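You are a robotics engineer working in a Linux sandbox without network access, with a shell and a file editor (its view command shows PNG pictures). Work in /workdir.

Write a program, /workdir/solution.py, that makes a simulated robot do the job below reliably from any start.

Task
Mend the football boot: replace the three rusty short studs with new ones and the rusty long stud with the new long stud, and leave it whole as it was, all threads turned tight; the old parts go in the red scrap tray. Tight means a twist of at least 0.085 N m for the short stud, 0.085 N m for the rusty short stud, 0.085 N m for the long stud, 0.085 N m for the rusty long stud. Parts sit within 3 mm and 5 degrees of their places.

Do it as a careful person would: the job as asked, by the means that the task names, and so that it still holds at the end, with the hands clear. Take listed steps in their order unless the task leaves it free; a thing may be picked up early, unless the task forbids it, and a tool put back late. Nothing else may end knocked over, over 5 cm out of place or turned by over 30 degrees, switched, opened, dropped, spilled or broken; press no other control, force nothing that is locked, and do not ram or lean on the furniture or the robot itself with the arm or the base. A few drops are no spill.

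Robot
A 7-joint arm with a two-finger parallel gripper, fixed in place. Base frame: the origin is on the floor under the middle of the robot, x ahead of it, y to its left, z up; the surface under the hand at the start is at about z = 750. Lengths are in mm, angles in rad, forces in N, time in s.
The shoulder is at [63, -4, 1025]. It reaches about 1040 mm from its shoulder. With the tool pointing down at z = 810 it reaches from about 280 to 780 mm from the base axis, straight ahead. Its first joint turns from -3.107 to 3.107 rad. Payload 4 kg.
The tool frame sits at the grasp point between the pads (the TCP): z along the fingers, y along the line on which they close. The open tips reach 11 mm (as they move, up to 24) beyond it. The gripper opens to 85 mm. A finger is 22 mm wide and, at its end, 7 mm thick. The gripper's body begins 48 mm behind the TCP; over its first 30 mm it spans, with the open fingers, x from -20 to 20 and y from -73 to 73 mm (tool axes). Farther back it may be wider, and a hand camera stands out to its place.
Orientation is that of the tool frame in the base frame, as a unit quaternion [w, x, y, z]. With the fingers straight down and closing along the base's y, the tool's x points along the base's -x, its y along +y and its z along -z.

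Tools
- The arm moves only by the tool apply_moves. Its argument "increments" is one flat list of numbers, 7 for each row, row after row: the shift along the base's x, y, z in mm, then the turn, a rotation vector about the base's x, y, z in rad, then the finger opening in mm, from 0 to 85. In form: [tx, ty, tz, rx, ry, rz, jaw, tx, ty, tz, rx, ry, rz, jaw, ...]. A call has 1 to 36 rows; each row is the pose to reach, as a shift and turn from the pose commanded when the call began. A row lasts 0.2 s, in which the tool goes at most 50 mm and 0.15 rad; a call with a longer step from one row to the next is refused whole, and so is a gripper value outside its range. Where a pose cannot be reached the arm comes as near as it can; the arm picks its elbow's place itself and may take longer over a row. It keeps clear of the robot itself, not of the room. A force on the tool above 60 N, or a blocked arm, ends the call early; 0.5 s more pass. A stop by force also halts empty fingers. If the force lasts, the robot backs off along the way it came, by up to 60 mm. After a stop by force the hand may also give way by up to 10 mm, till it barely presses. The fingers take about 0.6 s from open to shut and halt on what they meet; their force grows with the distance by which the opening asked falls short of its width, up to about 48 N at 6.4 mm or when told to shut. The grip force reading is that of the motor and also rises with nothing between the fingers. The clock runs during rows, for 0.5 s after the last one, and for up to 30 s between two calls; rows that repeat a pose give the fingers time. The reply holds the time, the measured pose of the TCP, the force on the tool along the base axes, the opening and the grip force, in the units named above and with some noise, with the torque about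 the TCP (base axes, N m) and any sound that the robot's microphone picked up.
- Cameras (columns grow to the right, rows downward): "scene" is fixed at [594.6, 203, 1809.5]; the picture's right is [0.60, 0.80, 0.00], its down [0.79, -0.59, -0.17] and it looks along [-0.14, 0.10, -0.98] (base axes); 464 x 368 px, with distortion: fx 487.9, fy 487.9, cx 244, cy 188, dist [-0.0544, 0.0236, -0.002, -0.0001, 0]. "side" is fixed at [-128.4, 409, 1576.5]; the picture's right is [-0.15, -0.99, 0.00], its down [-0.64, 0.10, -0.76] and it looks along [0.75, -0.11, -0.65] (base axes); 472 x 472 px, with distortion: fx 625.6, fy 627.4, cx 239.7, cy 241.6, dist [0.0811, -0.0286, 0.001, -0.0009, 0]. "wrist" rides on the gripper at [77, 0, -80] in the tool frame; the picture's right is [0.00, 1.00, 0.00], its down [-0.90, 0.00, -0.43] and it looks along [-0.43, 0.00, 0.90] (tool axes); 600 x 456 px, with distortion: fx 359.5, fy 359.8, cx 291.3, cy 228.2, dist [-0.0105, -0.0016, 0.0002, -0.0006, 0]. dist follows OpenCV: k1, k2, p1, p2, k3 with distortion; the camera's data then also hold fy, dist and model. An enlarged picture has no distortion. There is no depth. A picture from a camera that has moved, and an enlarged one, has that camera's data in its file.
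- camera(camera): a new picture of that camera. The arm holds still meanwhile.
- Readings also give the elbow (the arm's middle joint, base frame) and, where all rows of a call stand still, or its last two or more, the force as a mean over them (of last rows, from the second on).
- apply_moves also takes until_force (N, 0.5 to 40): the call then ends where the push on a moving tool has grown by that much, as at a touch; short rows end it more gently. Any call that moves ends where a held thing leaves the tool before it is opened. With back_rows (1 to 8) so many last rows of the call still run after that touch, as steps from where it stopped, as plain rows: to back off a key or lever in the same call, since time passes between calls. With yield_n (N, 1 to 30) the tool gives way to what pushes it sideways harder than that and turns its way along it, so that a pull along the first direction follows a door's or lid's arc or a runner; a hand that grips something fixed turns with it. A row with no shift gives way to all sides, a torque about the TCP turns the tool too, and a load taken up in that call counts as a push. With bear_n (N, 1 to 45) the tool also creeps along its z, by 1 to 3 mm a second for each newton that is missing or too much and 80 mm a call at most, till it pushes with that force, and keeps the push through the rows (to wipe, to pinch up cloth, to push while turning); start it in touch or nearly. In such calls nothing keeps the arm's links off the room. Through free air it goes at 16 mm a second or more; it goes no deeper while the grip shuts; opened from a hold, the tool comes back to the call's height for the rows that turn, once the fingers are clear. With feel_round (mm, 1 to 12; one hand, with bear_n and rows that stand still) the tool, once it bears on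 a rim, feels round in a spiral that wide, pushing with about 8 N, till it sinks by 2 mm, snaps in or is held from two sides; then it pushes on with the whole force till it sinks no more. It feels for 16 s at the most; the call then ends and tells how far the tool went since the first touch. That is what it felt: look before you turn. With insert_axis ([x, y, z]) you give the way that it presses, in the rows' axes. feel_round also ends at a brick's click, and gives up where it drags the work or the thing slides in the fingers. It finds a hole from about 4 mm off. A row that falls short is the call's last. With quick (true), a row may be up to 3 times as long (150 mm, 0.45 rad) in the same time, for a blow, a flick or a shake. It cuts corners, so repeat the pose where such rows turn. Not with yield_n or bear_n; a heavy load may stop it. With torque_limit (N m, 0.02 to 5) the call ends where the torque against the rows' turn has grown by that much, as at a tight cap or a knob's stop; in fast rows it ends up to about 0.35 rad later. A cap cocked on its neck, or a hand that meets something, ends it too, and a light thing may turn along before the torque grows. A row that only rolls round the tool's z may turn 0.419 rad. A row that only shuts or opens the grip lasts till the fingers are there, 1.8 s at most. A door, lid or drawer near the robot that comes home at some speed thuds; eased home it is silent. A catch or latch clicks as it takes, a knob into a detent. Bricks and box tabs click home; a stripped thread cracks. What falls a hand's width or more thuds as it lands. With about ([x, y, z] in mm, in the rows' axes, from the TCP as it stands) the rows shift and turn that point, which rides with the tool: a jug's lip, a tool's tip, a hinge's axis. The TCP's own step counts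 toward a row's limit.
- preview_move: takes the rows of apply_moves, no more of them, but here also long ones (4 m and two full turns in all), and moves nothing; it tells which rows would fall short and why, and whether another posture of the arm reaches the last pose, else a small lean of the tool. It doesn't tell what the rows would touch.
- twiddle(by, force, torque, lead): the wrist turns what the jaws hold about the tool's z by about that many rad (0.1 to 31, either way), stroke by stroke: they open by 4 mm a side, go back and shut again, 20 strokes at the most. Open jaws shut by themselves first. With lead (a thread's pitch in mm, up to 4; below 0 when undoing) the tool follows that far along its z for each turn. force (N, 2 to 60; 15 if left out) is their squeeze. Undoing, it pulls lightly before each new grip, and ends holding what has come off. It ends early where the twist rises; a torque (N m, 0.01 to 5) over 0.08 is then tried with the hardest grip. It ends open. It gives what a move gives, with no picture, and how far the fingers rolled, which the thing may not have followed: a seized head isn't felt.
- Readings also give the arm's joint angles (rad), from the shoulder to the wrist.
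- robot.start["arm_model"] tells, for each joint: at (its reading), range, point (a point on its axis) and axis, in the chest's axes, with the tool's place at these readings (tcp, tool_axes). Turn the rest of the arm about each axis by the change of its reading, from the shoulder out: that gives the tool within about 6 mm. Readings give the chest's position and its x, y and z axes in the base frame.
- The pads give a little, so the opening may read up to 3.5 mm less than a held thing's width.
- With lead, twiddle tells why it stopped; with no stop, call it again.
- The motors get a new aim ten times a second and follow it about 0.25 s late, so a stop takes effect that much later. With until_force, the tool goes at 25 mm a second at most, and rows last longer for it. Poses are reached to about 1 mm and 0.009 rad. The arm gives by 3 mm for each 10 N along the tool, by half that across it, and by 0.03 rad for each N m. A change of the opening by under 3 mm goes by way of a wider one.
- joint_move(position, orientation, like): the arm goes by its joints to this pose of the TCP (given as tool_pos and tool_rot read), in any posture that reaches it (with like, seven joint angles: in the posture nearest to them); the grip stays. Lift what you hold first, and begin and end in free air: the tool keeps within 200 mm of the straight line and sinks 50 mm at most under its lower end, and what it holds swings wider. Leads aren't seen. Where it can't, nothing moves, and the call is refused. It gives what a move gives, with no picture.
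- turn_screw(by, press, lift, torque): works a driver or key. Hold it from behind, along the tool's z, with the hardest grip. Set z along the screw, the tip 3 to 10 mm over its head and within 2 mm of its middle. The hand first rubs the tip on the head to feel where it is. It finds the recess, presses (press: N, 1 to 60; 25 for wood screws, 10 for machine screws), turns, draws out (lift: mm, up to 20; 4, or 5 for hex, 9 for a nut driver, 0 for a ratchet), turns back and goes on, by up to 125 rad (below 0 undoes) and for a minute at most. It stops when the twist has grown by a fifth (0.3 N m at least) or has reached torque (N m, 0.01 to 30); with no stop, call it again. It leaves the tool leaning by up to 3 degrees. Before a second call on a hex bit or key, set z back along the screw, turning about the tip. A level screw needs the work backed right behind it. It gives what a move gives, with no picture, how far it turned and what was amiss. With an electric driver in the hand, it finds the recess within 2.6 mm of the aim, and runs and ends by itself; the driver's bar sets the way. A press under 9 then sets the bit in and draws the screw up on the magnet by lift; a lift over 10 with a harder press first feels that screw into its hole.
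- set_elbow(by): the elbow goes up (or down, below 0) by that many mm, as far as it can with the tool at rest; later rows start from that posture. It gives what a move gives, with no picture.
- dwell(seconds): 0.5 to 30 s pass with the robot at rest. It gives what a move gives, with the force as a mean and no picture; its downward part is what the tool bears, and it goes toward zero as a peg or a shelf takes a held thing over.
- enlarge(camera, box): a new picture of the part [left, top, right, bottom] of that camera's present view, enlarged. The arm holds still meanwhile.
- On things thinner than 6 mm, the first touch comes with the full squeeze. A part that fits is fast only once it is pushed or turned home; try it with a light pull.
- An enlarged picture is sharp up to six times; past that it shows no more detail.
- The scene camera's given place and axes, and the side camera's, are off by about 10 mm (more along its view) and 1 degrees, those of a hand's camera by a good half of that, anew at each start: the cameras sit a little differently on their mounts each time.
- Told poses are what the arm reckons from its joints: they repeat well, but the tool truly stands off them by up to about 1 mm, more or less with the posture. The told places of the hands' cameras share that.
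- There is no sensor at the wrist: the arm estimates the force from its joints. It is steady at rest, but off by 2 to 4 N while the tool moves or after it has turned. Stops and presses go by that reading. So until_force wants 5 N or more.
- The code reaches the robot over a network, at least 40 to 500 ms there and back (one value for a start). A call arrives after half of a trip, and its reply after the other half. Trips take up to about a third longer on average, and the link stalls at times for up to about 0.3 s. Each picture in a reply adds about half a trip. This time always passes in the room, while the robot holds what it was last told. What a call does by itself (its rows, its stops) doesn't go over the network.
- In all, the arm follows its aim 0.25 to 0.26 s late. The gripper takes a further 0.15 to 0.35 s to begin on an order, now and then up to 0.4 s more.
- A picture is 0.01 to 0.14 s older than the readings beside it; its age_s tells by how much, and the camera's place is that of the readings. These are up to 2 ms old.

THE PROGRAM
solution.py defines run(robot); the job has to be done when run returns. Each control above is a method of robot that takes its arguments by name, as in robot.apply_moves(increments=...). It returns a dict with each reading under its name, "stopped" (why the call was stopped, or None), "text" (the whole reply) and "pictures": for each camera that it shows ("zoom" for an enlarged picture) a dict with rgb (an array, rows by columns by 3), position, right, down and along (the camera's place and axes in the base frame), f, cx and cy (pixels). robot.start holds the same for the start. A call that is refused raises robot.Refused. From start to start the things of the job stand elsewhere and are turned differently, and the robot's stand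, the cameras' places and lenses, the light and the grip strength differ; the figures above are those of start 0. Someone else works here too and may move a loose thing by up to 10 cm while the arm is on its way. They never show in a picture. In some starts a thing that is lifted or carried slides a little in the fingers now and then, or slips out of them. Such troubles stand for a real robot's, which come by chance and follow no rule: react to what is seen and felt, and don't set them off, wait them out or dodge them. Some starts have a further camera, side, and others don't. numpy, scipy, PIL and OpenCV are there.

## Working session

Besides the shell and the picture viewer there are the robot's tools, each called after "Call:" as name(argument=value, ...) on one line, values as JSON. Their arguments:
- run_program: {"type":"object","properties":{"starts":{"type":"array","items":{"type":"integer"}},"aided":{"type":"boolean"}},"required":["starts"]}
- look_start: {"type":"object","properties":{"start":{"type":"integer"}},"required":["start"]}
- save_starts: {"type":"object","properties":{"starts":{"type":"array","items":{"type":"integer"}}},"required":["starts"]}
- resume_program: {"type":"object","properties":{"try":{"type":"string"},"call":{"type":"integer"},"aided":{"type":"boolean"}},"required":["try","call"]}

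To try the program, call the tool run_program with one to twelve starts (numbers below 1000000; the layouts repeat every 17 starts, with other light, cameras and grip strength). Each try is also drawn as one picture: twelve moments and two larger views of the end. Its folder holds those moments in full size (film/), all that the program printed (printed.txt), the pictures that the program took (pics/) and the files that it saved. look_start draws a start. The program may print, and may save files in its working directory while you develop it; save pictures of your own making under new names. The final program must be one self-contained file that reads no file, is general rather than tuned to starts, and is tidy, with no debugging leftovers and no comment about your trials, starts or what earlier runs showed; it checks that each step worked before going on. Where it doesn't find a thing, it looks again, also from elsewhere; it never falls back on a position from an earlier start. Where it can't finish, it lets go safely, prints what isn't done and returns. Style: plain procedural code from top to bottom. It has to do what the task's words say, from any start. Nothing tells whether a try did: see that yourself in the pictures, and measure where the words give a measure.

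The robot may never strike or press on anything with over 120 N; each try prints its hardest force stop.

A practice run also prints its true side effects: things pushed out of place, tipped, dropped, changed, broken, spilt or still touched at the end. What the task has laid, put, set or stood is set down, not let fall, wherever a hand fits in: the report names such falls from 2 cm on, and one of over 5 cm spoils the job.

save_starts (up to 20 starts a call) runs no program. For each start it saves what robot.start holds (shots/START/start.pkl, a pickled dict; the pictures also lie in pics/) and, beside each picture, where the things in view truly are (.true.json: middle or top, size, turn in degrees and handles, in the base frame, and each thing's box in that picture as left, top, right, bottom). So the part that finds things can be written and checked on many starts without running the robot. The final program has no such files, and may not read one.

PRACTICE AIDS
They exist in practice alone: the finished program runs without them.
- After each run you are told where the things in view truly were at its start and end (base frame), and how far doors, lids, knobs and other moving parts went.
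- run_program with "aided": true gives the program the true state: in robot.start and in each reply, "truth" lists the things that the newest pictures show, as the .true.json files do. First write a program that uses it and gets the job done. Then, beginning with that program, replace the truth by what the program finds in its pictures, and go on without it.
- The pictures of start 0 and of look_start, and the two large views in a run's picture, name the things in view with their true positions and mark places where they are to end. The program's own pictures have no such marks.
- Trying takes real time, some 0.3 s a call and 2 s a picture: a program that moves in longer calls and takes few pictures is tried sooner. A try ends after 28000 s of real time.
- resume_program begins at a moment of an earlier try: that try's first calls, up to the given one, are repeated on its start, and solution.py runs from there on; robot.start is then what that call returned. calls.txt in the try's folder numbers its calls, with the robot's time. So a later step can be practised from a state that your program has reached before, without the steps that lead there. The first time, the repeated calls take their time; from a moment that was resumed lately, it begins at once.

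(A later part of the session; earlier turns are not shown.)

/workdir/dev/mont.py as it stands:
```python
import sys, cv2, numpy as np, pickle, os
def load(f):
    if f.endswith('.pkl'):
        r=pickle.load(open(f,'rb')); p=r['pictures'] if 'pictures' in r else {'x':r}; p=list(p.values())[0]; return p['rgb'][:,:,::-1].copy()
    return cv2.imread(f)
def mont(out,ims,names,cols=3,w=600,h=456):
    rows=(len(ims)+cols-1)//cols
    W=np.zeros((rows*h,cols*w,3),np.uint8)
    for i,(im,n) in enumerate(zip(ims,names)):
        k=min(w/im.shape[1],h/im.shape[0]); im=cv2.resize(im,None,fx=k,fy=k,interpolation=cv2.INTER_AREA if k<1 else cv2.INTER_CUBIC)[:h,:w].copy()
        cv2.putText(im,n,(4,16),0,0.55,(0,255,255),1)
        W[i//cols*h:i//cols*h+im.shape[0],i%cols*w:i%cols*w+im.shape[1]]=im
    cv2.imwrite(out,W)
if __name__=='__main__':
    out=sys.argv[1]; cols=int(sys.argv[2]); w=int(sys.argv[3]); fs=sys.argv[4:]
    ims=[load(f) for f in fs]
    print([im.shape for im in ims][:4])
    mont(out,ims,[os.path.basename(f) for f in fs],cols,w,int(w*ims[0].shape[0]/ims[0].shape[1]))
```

View /workdir/my/m.png

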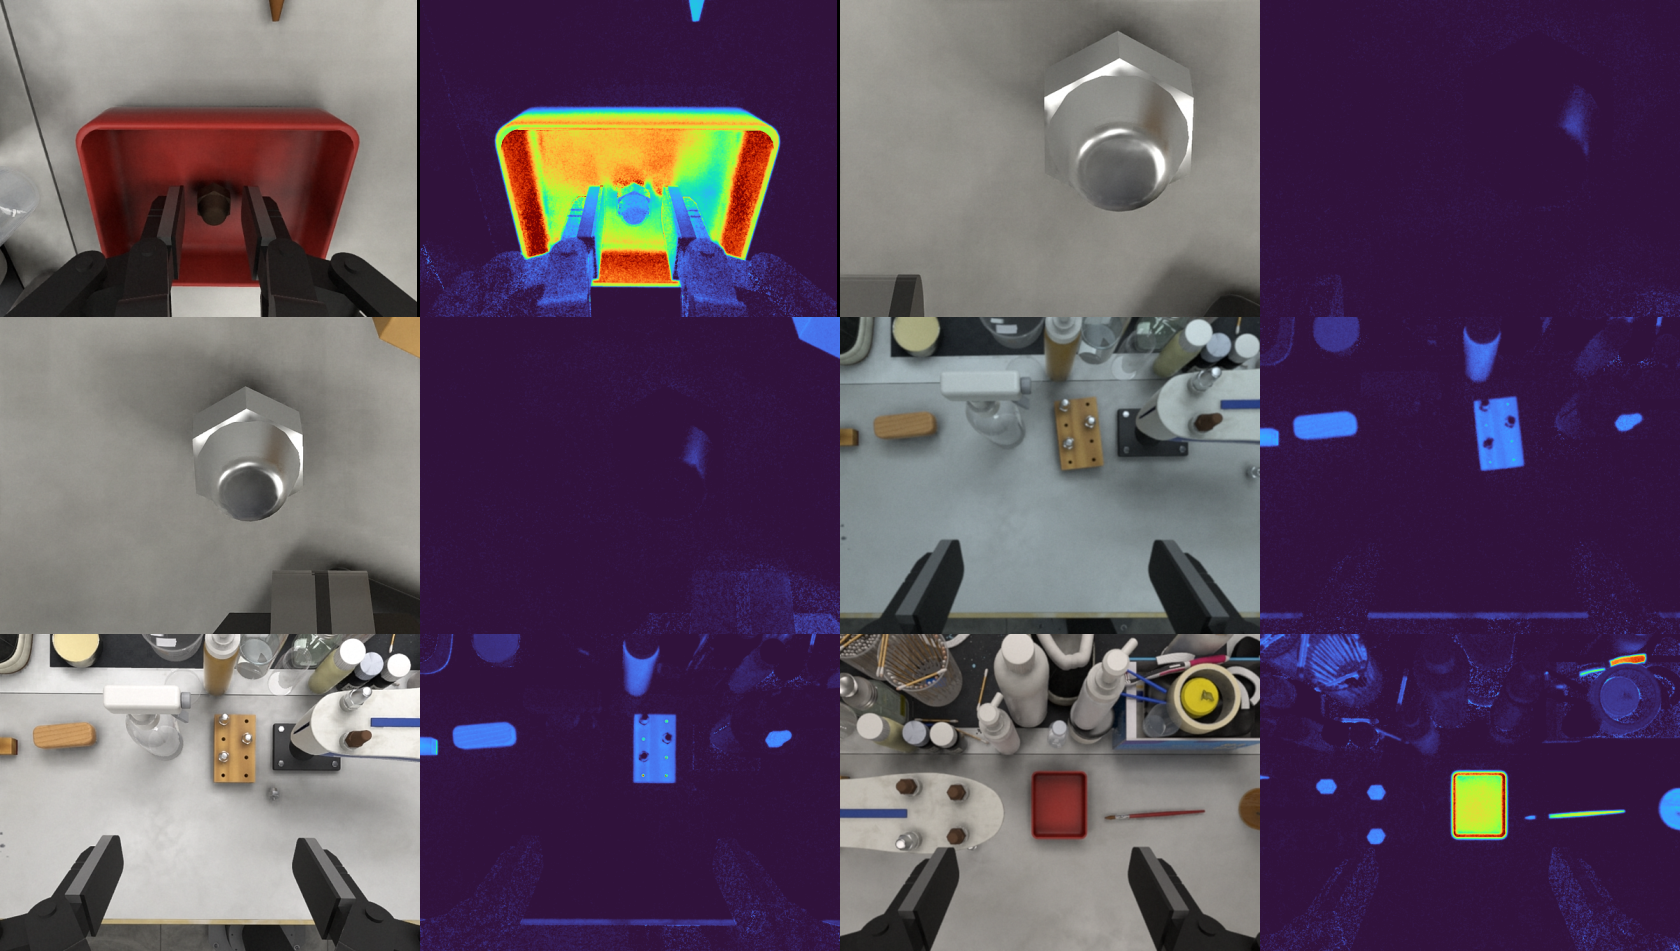

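```bash
cd /workdir; ls . src dev; cat src/a_head.py src/b_edges.py src/c_stud.py
```

```text
.:
dev
my
pics
runs
shots
solution.py
src
start0
tools_dump.py

dev:
base.py
base2.py
e1.py
e2.py
e3.py
e4.py
e5.py
e6.py
e7.py
e8.py
geo.py
log.py
mont.py
short.sh
t.py
t1.py
t10.py
t2.py
t3.py
t4.py
t5.py
t6.py
t7.py
t8.py
t9.py
vis.py

src:
a_head.py
b_edges.py
c_stud.py
d_move.py
e_scene.py
"""Replace the rusty studs of a football boot with new ones. Lengths in mm, angles in rad."""
from types import SimpleNamespace

import cv2
import numpy as np
from scipy.spatial import cKDTree
from scipy.spatial.transform import Rotation

DEG = np.pi / 180
UP = np.array([0.0, 0.0, 1.0])
TABLE = 750.0

# A stud's frame lies in the underside of its hexagon, with z toward the tip and y across the flats.
FLAT, HEX, SHANK, SHANK_RADIUS, TIP_RADIUS, PITCH = 8.05, 8.0, 6.0, 2.5, 5.4, 0.8
CONE_BASE, TIP_DROP, HEX_LOW = 7.65, 1.25, 0.4
LENGTH = {"short": 16.0, "long": 23.0}

# The hand, in the tool frame.
LENS = np.array([77.0, 0.0, -80.0])
GIVEN_MOUNT = np.array([[0, -0.9025, -0.4307, 77], [1, 0, 0, 0], [0, -0.4307, 0.9025, -80], [0, 0, 0, 1]])
BORDER = 300
SURVEY = 420.0
PAD_HALF, PAD_LONG, PAD_THICK, PAD_SKIN, PAD_CORNER, PAD_GAP = 11.0, 37.3, 6.6, 1.55, 4.85, 0.15


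# ---------------------------------------------------------------- geometry

def spin(vector):
    return Rotation.from_rotvec(vector).as_matrix()


def frame(place=(0, 0, 0), turn=np.eye(3)):
    pose = np.eye(4)
    pose[:3, :3], pose[:3, 3] = turn, place
    return pose


def carry(pose, points):
    return np.asarray(points, float) @ pose[:3, :3].T + pose[:3, 3]


def wrap(angle):
    return (angle + np.pi) % (2 * np.pi) - np.pi


def bearing(vector):
    return np.arctan2(vector[1], vector[0])


def unit(vectors):
    return vectors / (np.linalg.norm(vectors, axis=-1, keepdims=True) + 1e-12)


def fingertip(opening):
    """How far the fingertips reach beyond the TCP."""
    return np.sqrt(57.5 ** 2 - (opening / 2 - 5.7) ** 2) - 33.0


def hand_turn(heading, lean=(0, 0, 0)):
    """The tool pointing down with its camera toward heading, then leaned by a rotation vector."""
    return spin(lean) @ spin(heading * UP) @ np.diag([1.0, -1, -1])


def heading_and_lean(pose):
    axis = np.cross(-UP, pose[:3, 2])
    lean = unit(axis) * np.arctan2(np.linalg.norm(axis), -pose[2, 2])
    return bearing(spin(-lean) @ pose[:3, 0]), lean


def shifted(pose, shift):
    return frame(shift) @ pose


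def level(angle):
    return np.array([np.cos(angle), np.sin(angle), 0.0])


# ---------------------------------------------------------------- pictures and edge models

def project(shot, points):
    local = (points - shot["pose"][:3, 3]) @ shot["pose"][:3, :3]
    return shot["centre"] + shot["f"] * local[..., :2] / local[..., 2:]


def on_level(shot, pixels, height):
    """Where the rays through these pixels meet a level plane."""
    flat = (np.asarray(pixels, float) - shot["centre"]) / shot["f"]
    rays = np.concatenate([flat, np.ones_like(flat[..., :1])], -1) @ shot["pose"][:3, :3].T
    eye = shot["pose"][:3, 3]
    return eye + rays * (height - eye[2]) / rays[..., 2:]


def edges(shot):
    """Thin edges as vectors of twice their normal's angle, of length near 1 where they are clear."""
    if "edges" not in shot:
        light = np.log(shot["rgb"].astype(np.float32) + 30)
        fine, coarse = (cv2.GaussianBlur(light, (0, 0), blur) for blur in (1.3, 4.0))
        gx, gy, bx, by = (cv2.Sobel(image, -1, *order, scale=1 / 8)
                          for image in (fine, fine - coarse) for order in ((1, 0), (0, 1)))
        c, s = (gx * gx - gy * gy).mean(2), (2 * gx * gy).mean(2)
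        size, angle = np.hypot(c, s), np.arctan2(s, c) / 2
        sharp = np.clip((gx * bx + gy * by).mean(2) - 0.2 * size, 0, size)
        floor = 4 * np.median(size) + 1e-6
        v, u = np.indices(size.shape, dtype=np.float32)
        for side in (-1, 1):
            sharp *= size >= cv2.remap(size, u + side * np.cos(angle), v + side * np.sin(angle), cv2.INTER_LINEAR)
        shot["edges"] = np.dstack([np.cos(2 * angle), np.sin(2 * angle)]) * (sharp / (sharp + floor))[..., None]
    return shot["edges"]


def strokes(lines, spacing=0.5):
    """Points along straight lines, each given by its two ends, and their directions."""
    points, tangents = [], []
    for a, b in np.asarray(lines, float):
        count = max(1, round(np.linalg.norm(b - a) / spacing))
        points.append(a + np.outer((np.arange(count) + 0.5) / count, b - a))
        tangents.append(np.tile(unit(b - a), (count, 1)))
    return np.concatenate(points), np.concatenate(tangents)


def ring(radius, height, sides=36):
    angles = np.linspace(0, 2 * np.pi, sides + 1)
    corners = np.c_[radius * np.cos(angles), radius * np.sin(angles), np.full(sides + 1, height)]
    return list(zip(corners[:-1], corners[1:]))


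def drawn(shot, outline, pose):
    """A model's edge points in view: their places in the model, their pixels and their normals."""
    points, tangents = outline(shot, pose)
    pixels = project(shot, carry(pose, points))
    along = unit(project(shot, carry(pose, points + 0.1 * tangents)) - pixels)
    return points, pixels, along[:, ::-1] * [-1, 1]


def doubled(normals):
    return np.c_[normals[:, 0] ** 2 - normals[:, 1] ** 2, 2 * normals[:, 0] * normals[:, 1]]


def profile(shot, pixels, normals, offsets):
    """How well the picture's edges agree with each model point, at offsets along its normal."""
    if "soft" not in shot:
        shot["soft"] = cv2.GaussianBlur(edges(shot), (0, 0), 1.0) * 2.5
    spots = (pixels[:, None] + offsets[:, None] * normals[:, None]).astype(np.float32)
    found = cv2.remap(shot["soft"], spots[..., 0], spots[..., 1], cv2.INTER_LINEAR)
    return (found * doubled(normals)[:, None]).sum(2)


def slide(shot, outline, pose, reach, blur=3.0):
    """Shift a model's outline over the picture by up to reach mm. Returns the best score and the shift in pixels."""
    if blur not in shot:
        small = cv2.GaussianBlur(edges(shot), (0, 0), blur)[::2, ::2] * 2.5 * blur
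        shot[blur] = cv2.copyMakeBorder(small, *[BORDER] * 4, cv2.BORDER_CONSTANT)
    points, pixels, normals = drawn(shot, outline, pose)
    cells = np.round(pixels / 2).astype(int) + BORDER
    low, high = cells.min(0), cells.max(0) + 1
    margin = int(reach / 2 * shot["f"] / np.linalg.norm(carry(pose, points[0]) - shot["pose"][:3, 3]))
    if min(low) < margin or np.any(high + margin > shot[blur].shape[1::-1]):
        return 0.0, np.zeros(2)
    stencil = np.zeros((*(high - low)[::-1], 2), np.float32)
    np.add.at(stencil, tuple((cells - low).T[::-1]), doubled(normals) / len(cells))
    window = shot[blur][low[1] - margin:high[1] + margin, low[0] - margin:high[0] + margin]
    _, score, _, at = cv2.minMaxLoc(cv2.matchTemplate(window, stencil, cv2.TM_CCORR))
    return score, 2.0 * (np.array(at) - margin)


def snap(shots, outline, pose, freedom, reaches=(8, 5, 3, 2, 2)):
    """Pull a model onto the edges of the pictures. Each row of freedom is a likely shift and turn
    about the model's origin, in base axes. Returns the pose and the share of the outline found."""
    freedom, start = np.asarray(freedom, float), pose

    def moved(amounts):
        step = amounts @ freedom
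        return frame(start[:3, 3] + step[:3], spin(step[3:]) @ start[:3, :3])

    amounts = np.zeros(len(freedom))
    for reach in reaches:
        offsets = np.arange(-reach, reach + 0.1, 0.25)
        slopes, gaps, weights = [], [], []
        for shot in shots:
            points, pixels, normals = drawn(shot, outline, moved(amounts))
            fit = profile(shot, pixels, normals, offsets) * (1 - 0.3 * (offsets / reach) ** 2)
            gaps.append(offsets[fit.argmax(1)])
            weights.append(np.clip(fit.max(1), 0, 1) ** 2)
            nudged = [project(shot, carry(moved(amounts + e), points)) for e in 0.01 * np.eye(len(freedom))]
            slopes.append(100 * ((np.array(nudged) - pixels) * normals).sum(2).T)
        slopes, gaps, weights = map(np.concatenate, (slopes, gaps, weights))
        step = np.zeros(len(freedom))
        for _ in range(6):
            weighted = slopes.T * 0.1 * weights / (1 + ((gaps - slopes @ step) / (0.35 * reach)) ** 2)
            step = np.linalg.solve(weighted @ slopes + np.eye(len(step)), weighted @ gaps - amounts)
        amounts = amounts + step
    found = [profile(shot, *drawn(shot, outline, moved(amounts))[1:], np.linspace(-1.5, 1.5, 7)) for shot in shots]
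    return moved(amounts), float(np.clip(np.concatenate(found).max(1), -1, 1).mean())


def pad_outline(shot, pose):
    """The edges of the two finger pads that the hand camera sees, from the camera's given place."""
    end, bend = fingertip(shot["opening"]), PAD_CORNER
    top, lines = end - PAD_LONG, []
    brow = (PAD_HALF - 0.16 * bend, end - 0.46 * bend)
    for side in (-1, 1):
        face, skin, back = side * (shot["opening"] / 2 + PAD_GAP + np.array([0, PAD_SKIN, PAD_THICK]))
        lines += [((PAD_HALF, y, top), (PAD_HALF, y, end - bend)) for y in (face, skin, back)]
        lines += [((x, face, z), (x, back, z)) for x, z in ((PAD_HALF, top), brow, brow)]
        lines += [((PAD_HALF - bend, face, end), (bend - PAD_HALF, face, end)),
                  ((-PAD_HALF, face, end - bend), (-PAD_HALF, face, top)),
                  ((-PAD_HALF, face, top), (PAD_HALF, face, top))]
    points, tangents = strokes(lines)
    return points - LENS, tangents


def stud_outline(kind):
    """The outline function of a short or a long stud."""
    length, corner, base = LENGTH[kind], FLAT / np.cos(30 * DEG), CONE_BASE
    slope = (base - TIP_RADIUS) / (length - TIP_DROP - HEX)
    upper, lower = ring(corner, HEX, 6), ring(corner, HEX_LOW, 6)
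    lines = upper + lower + [(a[0], b[0]) for a, b in zip(upper, lower)]
    fixed = strokes(lines + ring(base, HEX) + ring(TIP_RADIUS, length - TIP_DROP) + ring(SHANK_RADIUS, -SHANK, 18))
    flats = np.array([[0, 1], [0.866, 0.5], [0.866, -0.5]]).T

    def outline(shot, pose):
        eye = carry(np.linalg.inv(pose), shot["pose"][:3, 3])
        flanks = []
        for radius, low, high, taper in ((base, HEX, length - TIP_DROP, slope), (SHANK_RADIUS, -SHANK, 0, 0)):
            graze = np.arccos(np.clip((radius - taper * (eye[2] - low)) / np.hypot(*eye[:2]), -1, 1))
            for angle in bearing(eye) + np.array([-graze, graze]):
                out = np.array([np.cos(angle), np.sin(angle), 0])
                flanks.append((radius * out + low * UP, (radius - taper * (high - low)) * out + high * UP))
        points, tangents = map(np.concatenate, zip(fixed, strokes(flanks)))
        sight = points[:, None] + unit(eye - points)[:, None] * np.arange(1, 22, 1.2)[:, None]
        z, across = sight[..., 2], np.hypot(sight[..., 0], sight[..., 1])
        solid = (z > 0) & (z < HEX) & (abs(sight[..., :2] @ flats).max(-1) < FLAT - 0.1)
        solid |= (z >= HEX) & (z < length - TIP_DROP) & (across < base - slope * (z - HEX) - 0.1)
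        solid |= (z > -SHANK) & (z <= 0) & (across < SHANK_RADIUS - 0.1)
        seen = ~solid.any(1) & (carry(pose, points)[:, 2] > shot.get("ground", TABLE) - 1)
        return points[seen], tangents[seen]

    return outline
```

```bash
cd /workdir; cat src/d_move.py src/e_scene.py dev/log.py dev/e8.py dev/t.py
```

```text
# ---------------------------------------------------------------- moving the arm

class Trouble(Exception):
    """A step did not work."""


def measured(reply):
    return frame(reply["tool_pos"], Rotation.from_quat(np.roll(reply["tool_rot"], -1)).as_matrix())


def take_reply(job, reply):
    job.reply, job.aim = reply, measured(reply)
    return reply


def way(start, end, arch=0.0, step=35.0, turn=0.13):
    """Poses from start to end, along a line or an arch, turning so that the wrist stays in its range."""
    (h0, lean0), (h1, lean1) = heading_and_lean(start), heading_and_lean(end)
    a, b = start[:3, 3], end[:3, 3]
    swing = wrap(h1 - h0)
    if abs(swing) > 0.3:
        swing = wrap(h1 - bearing(b)) - wrap(h0 - bearing(a)) + wrap(bearing(b) - bearing(a))
    length, angle = np.linalg.norm(b - a) + 4 * arch, abs(swing) + np.linalg.norm(lean1 - lean0)
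    count = int(max(length / step, angle / turn)) + 1
    return [frame(a + t * (b - a) + 4 * t * (1 - t) * arch * UP, hand_turn(h0 + t * swing, lean0 + t * (lean1 - lean0)))
            for t in np.arange(1, count + 1) / count]


def increments(start, poses, jaw):
    return [float(value) for pose in poses for value in (
        *(pose[:3, 3] - start[:3, 3]), *Rotation.from_matrix(pose[:3, :3] @ start[:3, :3].T).as_rotvec(), jaw)]


def follow(job, poses, **options):
    """Run through the poses. Returns why the arm stopped early, or None."""
    for first in range(0, len(poses), 20):
        part = poses[first:first + 20]
        reply = job.robot.apply_moves(increments=increments(job.aim, part, job.jaw), **options)
        job.reply, job.aim = reply, measured(reply) if reply["stopped"] else part[-1]
        if reply["stopped"]:
            return reply["stopped"]


def set_jaw(job, opening):
    job.jaw = opening
    follow(job, [job.aim])


def go(job, target, arch=0.0, exact=False, **options):
    """A move through free air; an exact one is corrected by the measured pose."""
    for _ in range(3 if exact else 1):
        stopped = follow(job, way(job.aim, target, arch) + [target], **options)
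        job.aim, arch = measured(job.reply), 0.0
        miss = np.linalg.norm(job.aim[:3, 3] - target[:3, 3])
        if stopped or miss > 10:
            raise Trouble("the arm stopped on its way: %s" % stopped)
        if miss < 0.35:
            return


def straighten(job, pose):
    """Go to a pose in free air by the joints, with the elbow straight up."""
    azimuth = bearing(pose[:3, 3])
    like = [azimuth, 0.4, 0, 1.4, 0, 1.3, wrap(heading_and_lean(pose)[0] - azimuth)]
    turn = np.roll(Rotation.from_matrix(pose[:3, :3]).as_quat(), 1)
    take_reply(job, job.robot.joint_move(position=pose[:3, 3].tolist(), orientation=turn.tolist(),
                                         like=[float(angle) for angle in like]))


def as_shot(picture):
    axes = Rotation.from_matrix(np.array([picture["right"], picture["down"], picture["along"]]).T).as_matrix()
    return {"rgb": np.asarray(picture["rgb"], np.uint8), "pose": frame(picture["position"], axes),
            "f": picture["f"], "centre": np.array([picture["cx"], picture["cy"]])}


def photo(job, point=None, span=0.0):
    """An undistorted picture from the hand camera: its whole view, or span mm around a point."""
    lens = job.lens
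    size = np.array(lens["rgb"].shape[1::-1], float)
    box, corner = size, np.zeros(2)
    if point is not None:
        view = dict(lens, pose=measured(job.reply) @ job.mount)
        wide = span * lens["f"] / np.linalg.norm(point - view["pose"][:3, 3])
        box = size * np.clip(wide / size[0], 1 / 6, 1)
        corner = np.clip(project(view, point) - box / 2, 0, size - box)
    reply = job.robot.enlarge(camera="wrist", box=[int(v) for v in (*corner, *(corner + box))])
    shot = as_shot(reply["pictures"]["zoom"])
    shot["tool"] = shot["pose"] @ np.linalg.inv(GIVEN_MOUNT)
    shot["pose"] = shot["tool"] @ job.mount
    return shot


def calibrate(job):
    """Find how the hand camera really sits, from its view of the finger pads."""
    shots = []
    for opening in (58, 38, 18):
        set_jaw(job, opening)
        take_reply(job, job.robot.dwell(seconds=0.5))
        shot = photo(job, carry(job.aim, [0, 0, 2]), opening + 55)
        shots.append(dict(shot, pose=GIVEN_MOUNT, opening=job.reply["width"]))
    tries = [(*slide(shots[-1], pad_outline, frame(LENS + depth * UP), 35, 4.0), depth) for depth in range(-27, 28, 3)]
    _, shift, depth = max(tries, key=lambda found: found[0])
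    guess = frame(LENS + on_level(shots[-1], project(shots[-1], depth * UP) + shift, depth))
    pose, score = snap(shots, pad_outline, guess, np.diag([8, 8, 8, 0.012, 0.012, 0.012]), (16, 12, 8, 8, 5, 3, 2, 2))
    if score > 0.6:
        job.mount = frame(LENS) @ np.linalg.inv(pose) @ GIVEN_MOUNT
    return score > 0.6


# ---------------------------------------------------------------- finding things

def tints(rgb, white):
    """Per pixel: how much redder than green and how much bluer than red it is, in logs, with white as neutral."""
    light = np.log(rgb.astype(np.float32) + 4) - white
    return light[..., 0] - light[..., 1], light[..., 2] - light[..., 0]


def white_of(shots):
    light = np.log(np.concatenate([shot["rgb"][::4, ::4].reshape(-1, 3) for shot in shots]) + 4.0)
    light = light[light.mean(1) > np.median(light)]
    return np.median(light - light.mean(1, keepdims=True), axis=0).astype(np.float32)


def find_stripe(shot, height):
    """The blue stripe on the white sole, as a frame with x pointing away from the robot; or None."""
    blue = cv2.GaussianBlur(tints(shot["rgb"], white_of([shot]))[1], (0, 0), 0.7) > 0.35
    grey = shot["rgb"].min(2).astype(float)
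    count, labels, stats, _ = cv2.connectedComponentsWithStats(blue.astype(np.uint8))
    best, best_score = None, 0.75
    for label in 1 + np.flatnonzero(stats[1:, cv2.CC_STAT_AREA] > 40):
        points = on_level(shot, np.argwhere(labels == label)[:, ::-1], height)
        middle = points.mean(0)
        spread, axes = np.linalg.eigh(np.cov(points[:, :2].T))
        wide, long = np.sqrt(12 * abs(spread))
        if 60 < long < 115 and wide < 0.22 * long:
            pose = frame(middle, spin(UP * bearing(axes[:, 0] * np.sign(axes[:, 0] @ middle[:2]))))
            beside = project(shot, carry(pose, [(x, y, 0) for x in (-15, 15) for y in range(-30, 31, 10)]))
            around = cv2.remap(grey, *beside.T[:, None].astype(np.float32), cv2.INTER_LINEAR)
            score = np.percentile(around, 25) / np.percentile(grey, 80)
            if score > best_score:
                best, best_score = pose, score
    return best


def overhead(place, heading):
    """The tool's pose with the hand camera looking straight down on a place, from well above the bench."""
    turn = hand_turn(heading, level(heading - 90 * DEG) * 25.5 * DEG)
    return frame([place[0], place[1], TABLE + SURVEY] - turn @ LENS, turn)


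def survey(job, nearer=0.0, half_length=300.0):
    """A row of overlapping pictures along the boot."""
    set_jaw(job, 85)
    shots, stops = [], np.arange(-half_length, half_length + 1, 30)
    if carry(np.linalg.inv(job.boot), job.aim[:3, 3])[1] > 0:
        stops = stops[::-1]
    for index, along in enumerate(stops):
        place = carry(job.boot, [-nearer - 70 + 45 * (index % 3), along, 0])
        go(job, overhead(place, bearing(job.boot[:3, 0])))
        shots.append(photo(job))
    return shots


def beyond_fingers(shots):
    """The pixels that the fingers do not cover in a row of pictures."""
    dark = np.max([shot["rgb"].max(2) for shot in shots], axis=0) < 0.75 * np.median(shots[0]["rgb"])
    return cv2.dilate(dark.astype(np.uint8), np.ones((9, 9))) == 0


def sample(image, pixels):
    pixels = np.asarray(pixels, np.float32)
    return cv2.remap(image, pixels[..., 0], pixels[..., 1], cv2.INTER_LINEAR)


def point_cloud(shots):
    """Points on the edges of whatever stands on the bench, by matching neighbouring pictures level by level."""
    free, looks = beyond_fingers(shots), []
    for shot in shots:
        light, slopes = np.log(shot["rgb"].astype(np.float32) + 30).mean(2), []
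        for blur in (0.9, 2.2):
            soft = cv2.GaussianBlur(light, (0, 0), blur)
            slope = np.dstack([cv2.Sobel(soft, -1, *order, scale=blur / 8) for order in ((1, 0), (0, 1))])
            slopes.append(slope / (np.linalg.norm(slope, axis=2, keepdims=True) + 0.02))
        looks.append(np.dstack(slopes) * free[..., None])
    heights = TABLE + SURVEY - 1 / np.linspace(1 / (SURVEY + 10), 1 / (SURVEY - 260), 160)
    clouds = []
    for index, shot in enumerate(shots):
        pixels = np.argwhere((np.linalg.norm(edges(shot), axis=2) > 0.5) & free)[::2, ::-1][:30000]
        mine = looks[index][pixels[:, 1], pixels[:, 0]]
        points = on_level(shot, pixels, heights[:, None, None]).astype(np.float32)
        fits = []
        for other in sorted(range(len(shots)), key=lambda other: abs(other - index))[1:7]:
            gap = sample(looks[other], project(shots[other], points)) - mine
            fits.append(np.maximum(1 - np.einsum("hpc,hpc->hp", gap, gap) / (mine ** 2).sum(1), 0))
        fits = np.sort(fits, axis=0)[2:].mean(0)
        fits = fits[:, cKDTree(pixels).query(pixels, 6)[1]].mean(2)
        best = fits.argmax(0)
        rival = np.where(abs(np.arange(len(heights))[:, None] - best) > 6, fits, 0).max(0)
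        sure = (fits.max(0) > 0.5) & (fits.max(0) > rival + 0.1)
        weights = np.where(abs(np.arange(len(heights))[:, None] - best) <= 2, fits, 0)[:, sure] ** 4
        clouds.append(on_level(shot, pixels[sure], (heights @ weights / weights.sum(0))[:, None]))
    cloud = np.concatenate(clouds)
    cloud = cloud[sum(cKDTree(part).query(cloud, distance_upper_bound=3)[0] < 3 for part in clouds) >= 3]
    return cloud[cKDTree(cloud).query(cloud, [14])[0][:, 0] < 5]


def lumps(cloud, low, high):
    """The middles of the small dense clusters that stand up between two heights, the densest first."""
    cloud, found = cloud[(cloud[:, 2] > low) & (cloud[:, 2] < high)], []
    tree = cKDTree(cloud[:, :2])
    counts = tree.query_ball_point(cloud[:, :2], 9, return_length=True)
    while counts.max(initial=0) > 40:
        middle = cloud[counts.argmax()]
        for _ in range(3):
            members = cloud[tree.query_ball_point(middle[:2], 11)]
            middle = members.mean(0)
        counts[counts.argmax()] = counts[tree.query_ball_point(middle[:2], 20)] = 0
        if members[:, 2].std() > 2 and all(np.linalg.norm(middle - other) > 15 for other in found):
            found.append(middle)
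    return found


# DEV ONLY
import pickle, re, time
class Logged:
    def __init__(s,robot): s.r=robot; s.start=robot.start; s.Refused=robot.Refused; s.f=open('log.txt','w'); s.n=0
    def __getattr__(s,name):
        def call(**kw):
            s.n+=1
            try: r=getattr(s.r,name)(**kw)
            except s.Refused as e:
                s.f.write('#%d %s REFUSED %s\n'%(s.n,name,e)); s.f.flush(); raise
            k={a:(len(b)//7 if a=='increments' else b) for a,b in kw.items() if a not in('orientation','like','position','camera')}
            if 'increments' in kw: k['last']=np.round(kw['increments'][-7:],2).tolist()
            txt=' ; '.join(l for l in r['text'].split('\n') if not l.startswith(('chest','elbow','pictures','joints allow','truth','tool_rot')))
            s.f.write('#%d %s %s | %s\n'%(s.n,name,k,txt)); s.f.flush()
            s.last=r
            if 'truth' in r: s.truth=r['truth']
            return r
        return call
def note(job,*a):
    job.robot.f.write('    >> '+' '.join(str(np.round(x,2).tolist()) if isinstance(x,(np.ndarray,float,np.floating)) else str(x) for x in a)+'\n'); job.robot.f.flush()
def keep(name,obj):
    def strip(o):
        if isinstance(o,dict): return {k:strip(v) for k,v in o.items() if k not in ('edges','soft') and not isinstance(k,float)}
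        if isinstance(o,list): return [strip(v) for v in o]
        return o
    pickle.dump(strip(obj),open(name+'.pkl','wb'))

def run(robot):
    robot=Logged(robot)
    job=SimpleNamespace(robot=robot,jaw=85,mount=GIVEN_MOUNT,lens=as_shot(robot.start['pictures']['wrist']))
    take_reply(job,robot.start)
    job.boot=find_stripe(as_shot(robot.start['pictures']['scene']),TABLE+155)
    h=bearing(job.boot[:3,0])
    straighten(job,overhead(carry(job.boot,[-75,0,0]),h))
    print(calibrate(job),np.round(job.mount[:3,3],1))
    shots=survey(job)
    keep('survey',dict(shots=shots,boot=job.boot,mount=job.mount,truth=robot.start.get('truth')))
import sys, pickle, glob, numpy as np, cv2
sys.path.insert(0,'/workdir/dev')
exec(''.join(open(f).read() for f in sorted(glob.glob('/workdir/src/[a-y]_*.py'))))
from mont import mont
def raw(f):
    r=pickle.load(open(f,'rb')); p=list(r['pictures'].values())[0]
    A=np.array([p['right'],p['down'],p['along']]).T; A=Rotation.from_matrix(A).as_matrix()
    return dict(rgb=p['rgb'],pose=frame(p['position'],A),f=p['f'],centre=np.array([p['cx'],p['cy']]),truth=r.get('truth'))
NOM=GIVEN_MOUNT
def overlay(shot,outline,pose,k=1):
    im=cv2.resize(shot['rgb'][:,:,::-1].copy(),None,fx=k,fy=k)
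    for u in drawn(shot,outline,pose)[1]: cv2.circle(im,tuple(np.round(((u+.5)*k-.5)*8).astype(int)),5,(0,255,0),-1,cv2.LINE_AA,3)
    return im
def edgeim(shot):
    e=edges(shot); h=np.dstack([(np.arctan2(e[...,1],e[...,0])%(2*np.pi))*90/np.pi,np.full(e.shape[:2],150),255*np.linalg.norm(e,axis=2)]).astype(np.uint8)
    return cv2.cvtColor(h,cv2.COLOR_HSV2BGR)
def calib(st,names=(('fing50',50.),('fing20',20.))):
    shots=[]
    for n,w in names:
        s=raw('/workdir/runs/007_start%d/%s.pkl'%(st,n)); s['pose']=NOM.copy(); s['opening']=w; shots.append(s)
    best=max((( *slide(shots[-1],pad_outline,frame(LENS+UP*dz),35,4.),dz) for dz in range(-27,28,3)),key=lambda t:t[0])
    t=on_level(shots[-1],project(shots[-1],UP*best[2])+best[1],best[2])
    pose=frame(LENS+t)
    fr=np.diag([8,8,8,.012,.012,.012])
    pose,sc=snap(shots,pad_outline,pose,fr,(16,12,8,8,5,3,2,2,2))
    mount=np.linalg.inv(pose@frame(-LENS))@NOM
    return mount,sc,shots,pose,best
def shot_of(f,mount):
    s=raw(f); s['tool']=s['pose']@np.linalg.inv(NOM); s['pose']=s['tool']@mount; return s
LEVEL=np.diag([3,3,0,0,0,.2])[[0,1,5]]
def find_up(s,kind,z,xy):
    o=stud_outline(kind)
    c=[(*slide(s,o,frame([*xy,z],spin(UP*a))),a) for a in np.arange(0,60,6)*DEG]
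    sc,px,a=max(c,key=lambda t:t[0])
    p,q=snap([s],o,frame(on_level(s,px,z),spin(UP*a)),LEVEL)
    return p,sc,q
def surv(st,run='011'): return pickle.load(open('/workdir/runs/%s_start%d/survey.pkl'%(run,st),'rb'))
def topview(cloud,boot,k=1.1):
    im=np.zeros((int(480*k),int(800*k),3),np.uint8)
    q=carry(np.linalg.inv(boot),cloud); o=np.argsort(cloud[:,2]); q=q[o]; z=cloud[o,2]
    col=cv2.applyColorMap(np.clip((z-740)/240*255,0,255).astype(np.uint8)[:,None],cv2.COLORMAP_TURBO)[:,0]
    u=((400-q[:,1])*k).astype(int); v=((220-q[:,0])*k).astype(int); ok=(u>0)&(v>0)&(u<im.shape[1]-1)&(v<im.shape[0]-1)
    for du in (0,1):
        for dv in (0,1): im[v[ok]+dv,u[ok]+du]=col[ok]
    return im
```

```bash
cd /workdir; ls runs shots shots/* | head -80; cat dev/base2.py dev/e7.py; ls runs/011_start3 runs/011_start3/pics | head -50
```

```text
runs:
002_start11
003_start0
004_start2
005_start2
006_start2
007_start1
007_start11
007_start15
007_start2
007_start5
008_start11
008_start15
009_start15
010_start0
010_start11
010_start13
010_start4
010_start5
010_start6
010_start8
011_start11
011_start3
011_start5
011_start8

shots:
0
1
10
11
12
13
14
15
16
2
3
4
5
6
7
8
9

shots/0:
pics
start.pkl

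shots/1:
pics
start.pkl

shots/10:
pics
start.pkl

shots/11:
pics
start.pkl

shots/12:
pics
start.pkl

shots/13:
pics
start.pkl

shots/14:
pics
start.pkl

shots/15:
pics
start.pkl

shots/16:
pics
start.pkl
LOG=open('log.txt','w')
def show(tag,r):
    import re
    LOG.write(tag+' | '+' ; '.join(l for l in r['text'].split('\n') if not l.startswith(('chest','elbow','pictures','joints allow','truth')))+'\n'); LOG.flush()
def near(r,p,rad=40):
    for t in r.get('truth',[]):
        if 'stud' in t['name'] and 'rack' not in t['name'] and np.linalg.norm(np.array(t['centre'])-p)<rad: LOG.write('    TRUTH %s %s %s %s %s\n'%(t['name'],t['centre'],t['yaw'],t['tilt'],t['foot_top_z'])); LOG.flush(); return t
def rows(robot,rs,tag,**kw):
    r=robot.apply_moves(increments=[float(v) for row in rs for v in row],**kw); show(tag,r); S.r=r
    if r['stopped']: sync(r)
    else:
        S.p=S.p+np.array(rs[-1][:3]); S.R=Rot.from_rotvec(rs[-1][3:6]).as_matrix()@S.R
    S.jaw=rs[-1][6]
    return r
def turn(robot,a,dz,jaw,tag,st=0.23,**kw):
    n=int(np.ceil(abs(a)/st)); return rows(robot,[[0,0,dz*k/n,0,0,a*k/n,jaw] for k in range(1,n+1)],tag,**kw)
def settle(p,R=None,n=3):
    for i in range(n):
        e=np.array(p)-S.r['tool_pos']
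        if np.linalg.norm(e)<0.25: break
        move(S.p+e,hold=0,tag='settle %s'%np.round(e,1))
def canon(robot,p,h):
    az=np.arctan2(p[1],p[0])
    r=robot.joint_move(position=[float(v) for v in p],orientation=Rq(down(h)),like=[float(az),0.4,0,1.4,0,1.3,float(wrap(h-az))]); show('joint_move',r); sync(r); S.p=np.array(p,float); S.R=down(h)
def run(robot):
    robot.start.update(robot.dwell(seconds=0.5)); init(robot); S.jaw=0
    H=np.array([555,-138,913.]); move(R=down(heading()))
    for off in (3.0,1.2,0.0):
        move(H+[off,0,36]); settle(H+[off,0,36]); show('dwell',robot.dwell(seconds=0.5))
        move(S.p-[0,0,10],step=0.5,until_force=5,tag='touch %s'%off); r=robot.dwell(seconds=0.5); show('dwell',r); near(zoom('t%d'%off,H,150),H)
    move(S.p-[0,0,1.2],hold=2,tag='press')
    turn(robot,-D(240),-0.533,0,'do'); near(zoom('d1',H,150),H)
    r=robot.dwell(seconds=0.5); show('dwell',r)
    move(S.p+[0,0,1.2],hold=3,tag='unpress')
    move(S.p+[0,0,2.5],hold=3,tag='pull'); near(zoom('d2',H,150),H)
    move(S.p-[0,0,2.5],hold=3,tag='unpull')
    for k in range(9):
        move(jaw=24,hold=0,tag='open'); turn(robot,D(240),0,24,'back')
        move(jaw=10,hold=0,tag='shut'); turn(robot,-D(240),-0.533,10,'do')
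    near(zoom('d3',H,150),H)
    move(jaw=24,hold=0,tag='open'); turn(robot,D(240),0,24,'back')
    tw(by=14.0,force=30,lead=0.8,torque=0.13); near(zoom('d4',H,150),H)
    for tq in (0.13,0.18,0.25,0.35,0.5):
        tw(by=2.0,force=30,lead=0.8,torque=tq); near(zoom('d5',H,150),H)
runs/011_start3:
calls.txt
film
film.png
log.txt
pics
printed.txt
solution.py
survey.pkl

runs/011_start3/pics:
000_scene.json
000_scene.png
000_side.json
000_side.png
000_wrist.json
000_wrist.png
005_zoom.json
005_zoom.png
009_zoom.json
009_zoom.png
012_zoom.json
012_zoom.png
016_zoom.json
016_zoom.png
018_zoom.json
018_zoom.png
021_zoom.json
021_zoom.png
023_zoom.json
023_zoom.png
025_zoom.json
025_zoom.png
027_zoom.json
027_zoom.png
030_zoom.json
030_zoom.png
032_zoom.json
032_zoom.png
034_zoom.json
034_zoom.png
037_zoom.json
037_zoom.png
039_zoom.json
039_zoom.png
041_zoom.json
041_zoom.png
043_zoom.json
043_zoom.png
046_zoom.json
```

View /workdir/start0/pics/000_scene.png

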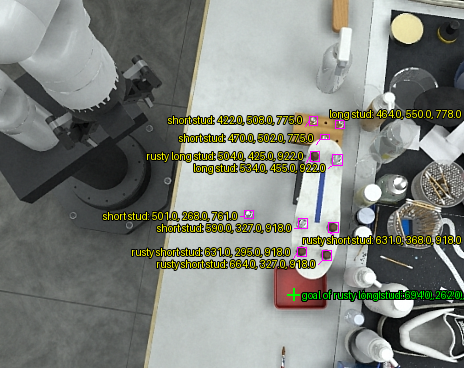

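View /workdir/start0/pics/000_side.png

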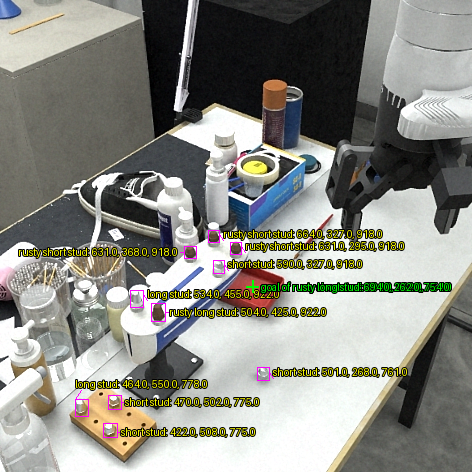

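```bash
cd /workdir; cat > dev/lay.py <<'E'
import json,glob,numpy as np
for st in range(17):
    things={}
    for f in glob.glob('shots/%d/pics/*.true.json'%st):
        d=json.load(open(f)); d=d if isinstance(d,list) else d.get('things',d)
        for t in d: things[(t['name'],tuple(t.get('centre',t.get('top',[0]))))]=t
    if st==0: print(list(things.values())[0]); print(set(k[0] for k in things))
    rl=[t for k,t in things.items() if k[0]=='rusty long stud'][0]; o=np.array(rl['centre'],float)
    gl=[t for k,t in things.items() if k[0]=='long stud' and t['centre'][2]>900][0]
    x=np.array(gl['centre'])-o; a=np.arctan2(x[1],x[0]); R=np.array([[np.cos(a),np.sin(a)],[-np.sin(a),np.cos(a)]])
    s='%2d o=%s a=%4.0f '%(st,o[:2],np.degrees(a))
    for k,t in things.items():
        if ('stud' in k[0] and t['centre'][2]<800) or 'tray' in k[0]:
            s+=' %s%s'%(k[0][:6],np.round(R@(np.array(t['centre'])-o)[:2]).astype(int).tolist())
            if 'tray' in k[0] or 'rack' in k[0]: s+='/%d'%((t['yaw']-np.degrees(a))%180)
    print(s)
E
python3 dev/lay.py
```

```text
{'name': 'short stud', 'centre': [501.0, 268.0, 761.0], 'size': [16.0, 18.0, 22.0], 'yaw': -145.0, 'tilt': 0, 'foot_top_z': [750.0, 772.0], 'box': [244, 210, 253, 218]}
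{'rusty short stud', 'long stud', 'scrap tray', 'short stud', 'rusty long stud'}Traceback (most recent call last):
  File "/workdir/dev/lay.py", line 14, in <module>
    s+=' %s%s'%(k[0][:6],np.round(R@(np.array(t['centre'])-o)[:2]).astype(int).tolist())
                                              ~^^^^^^^^^^
KeyError: 'centre'
```

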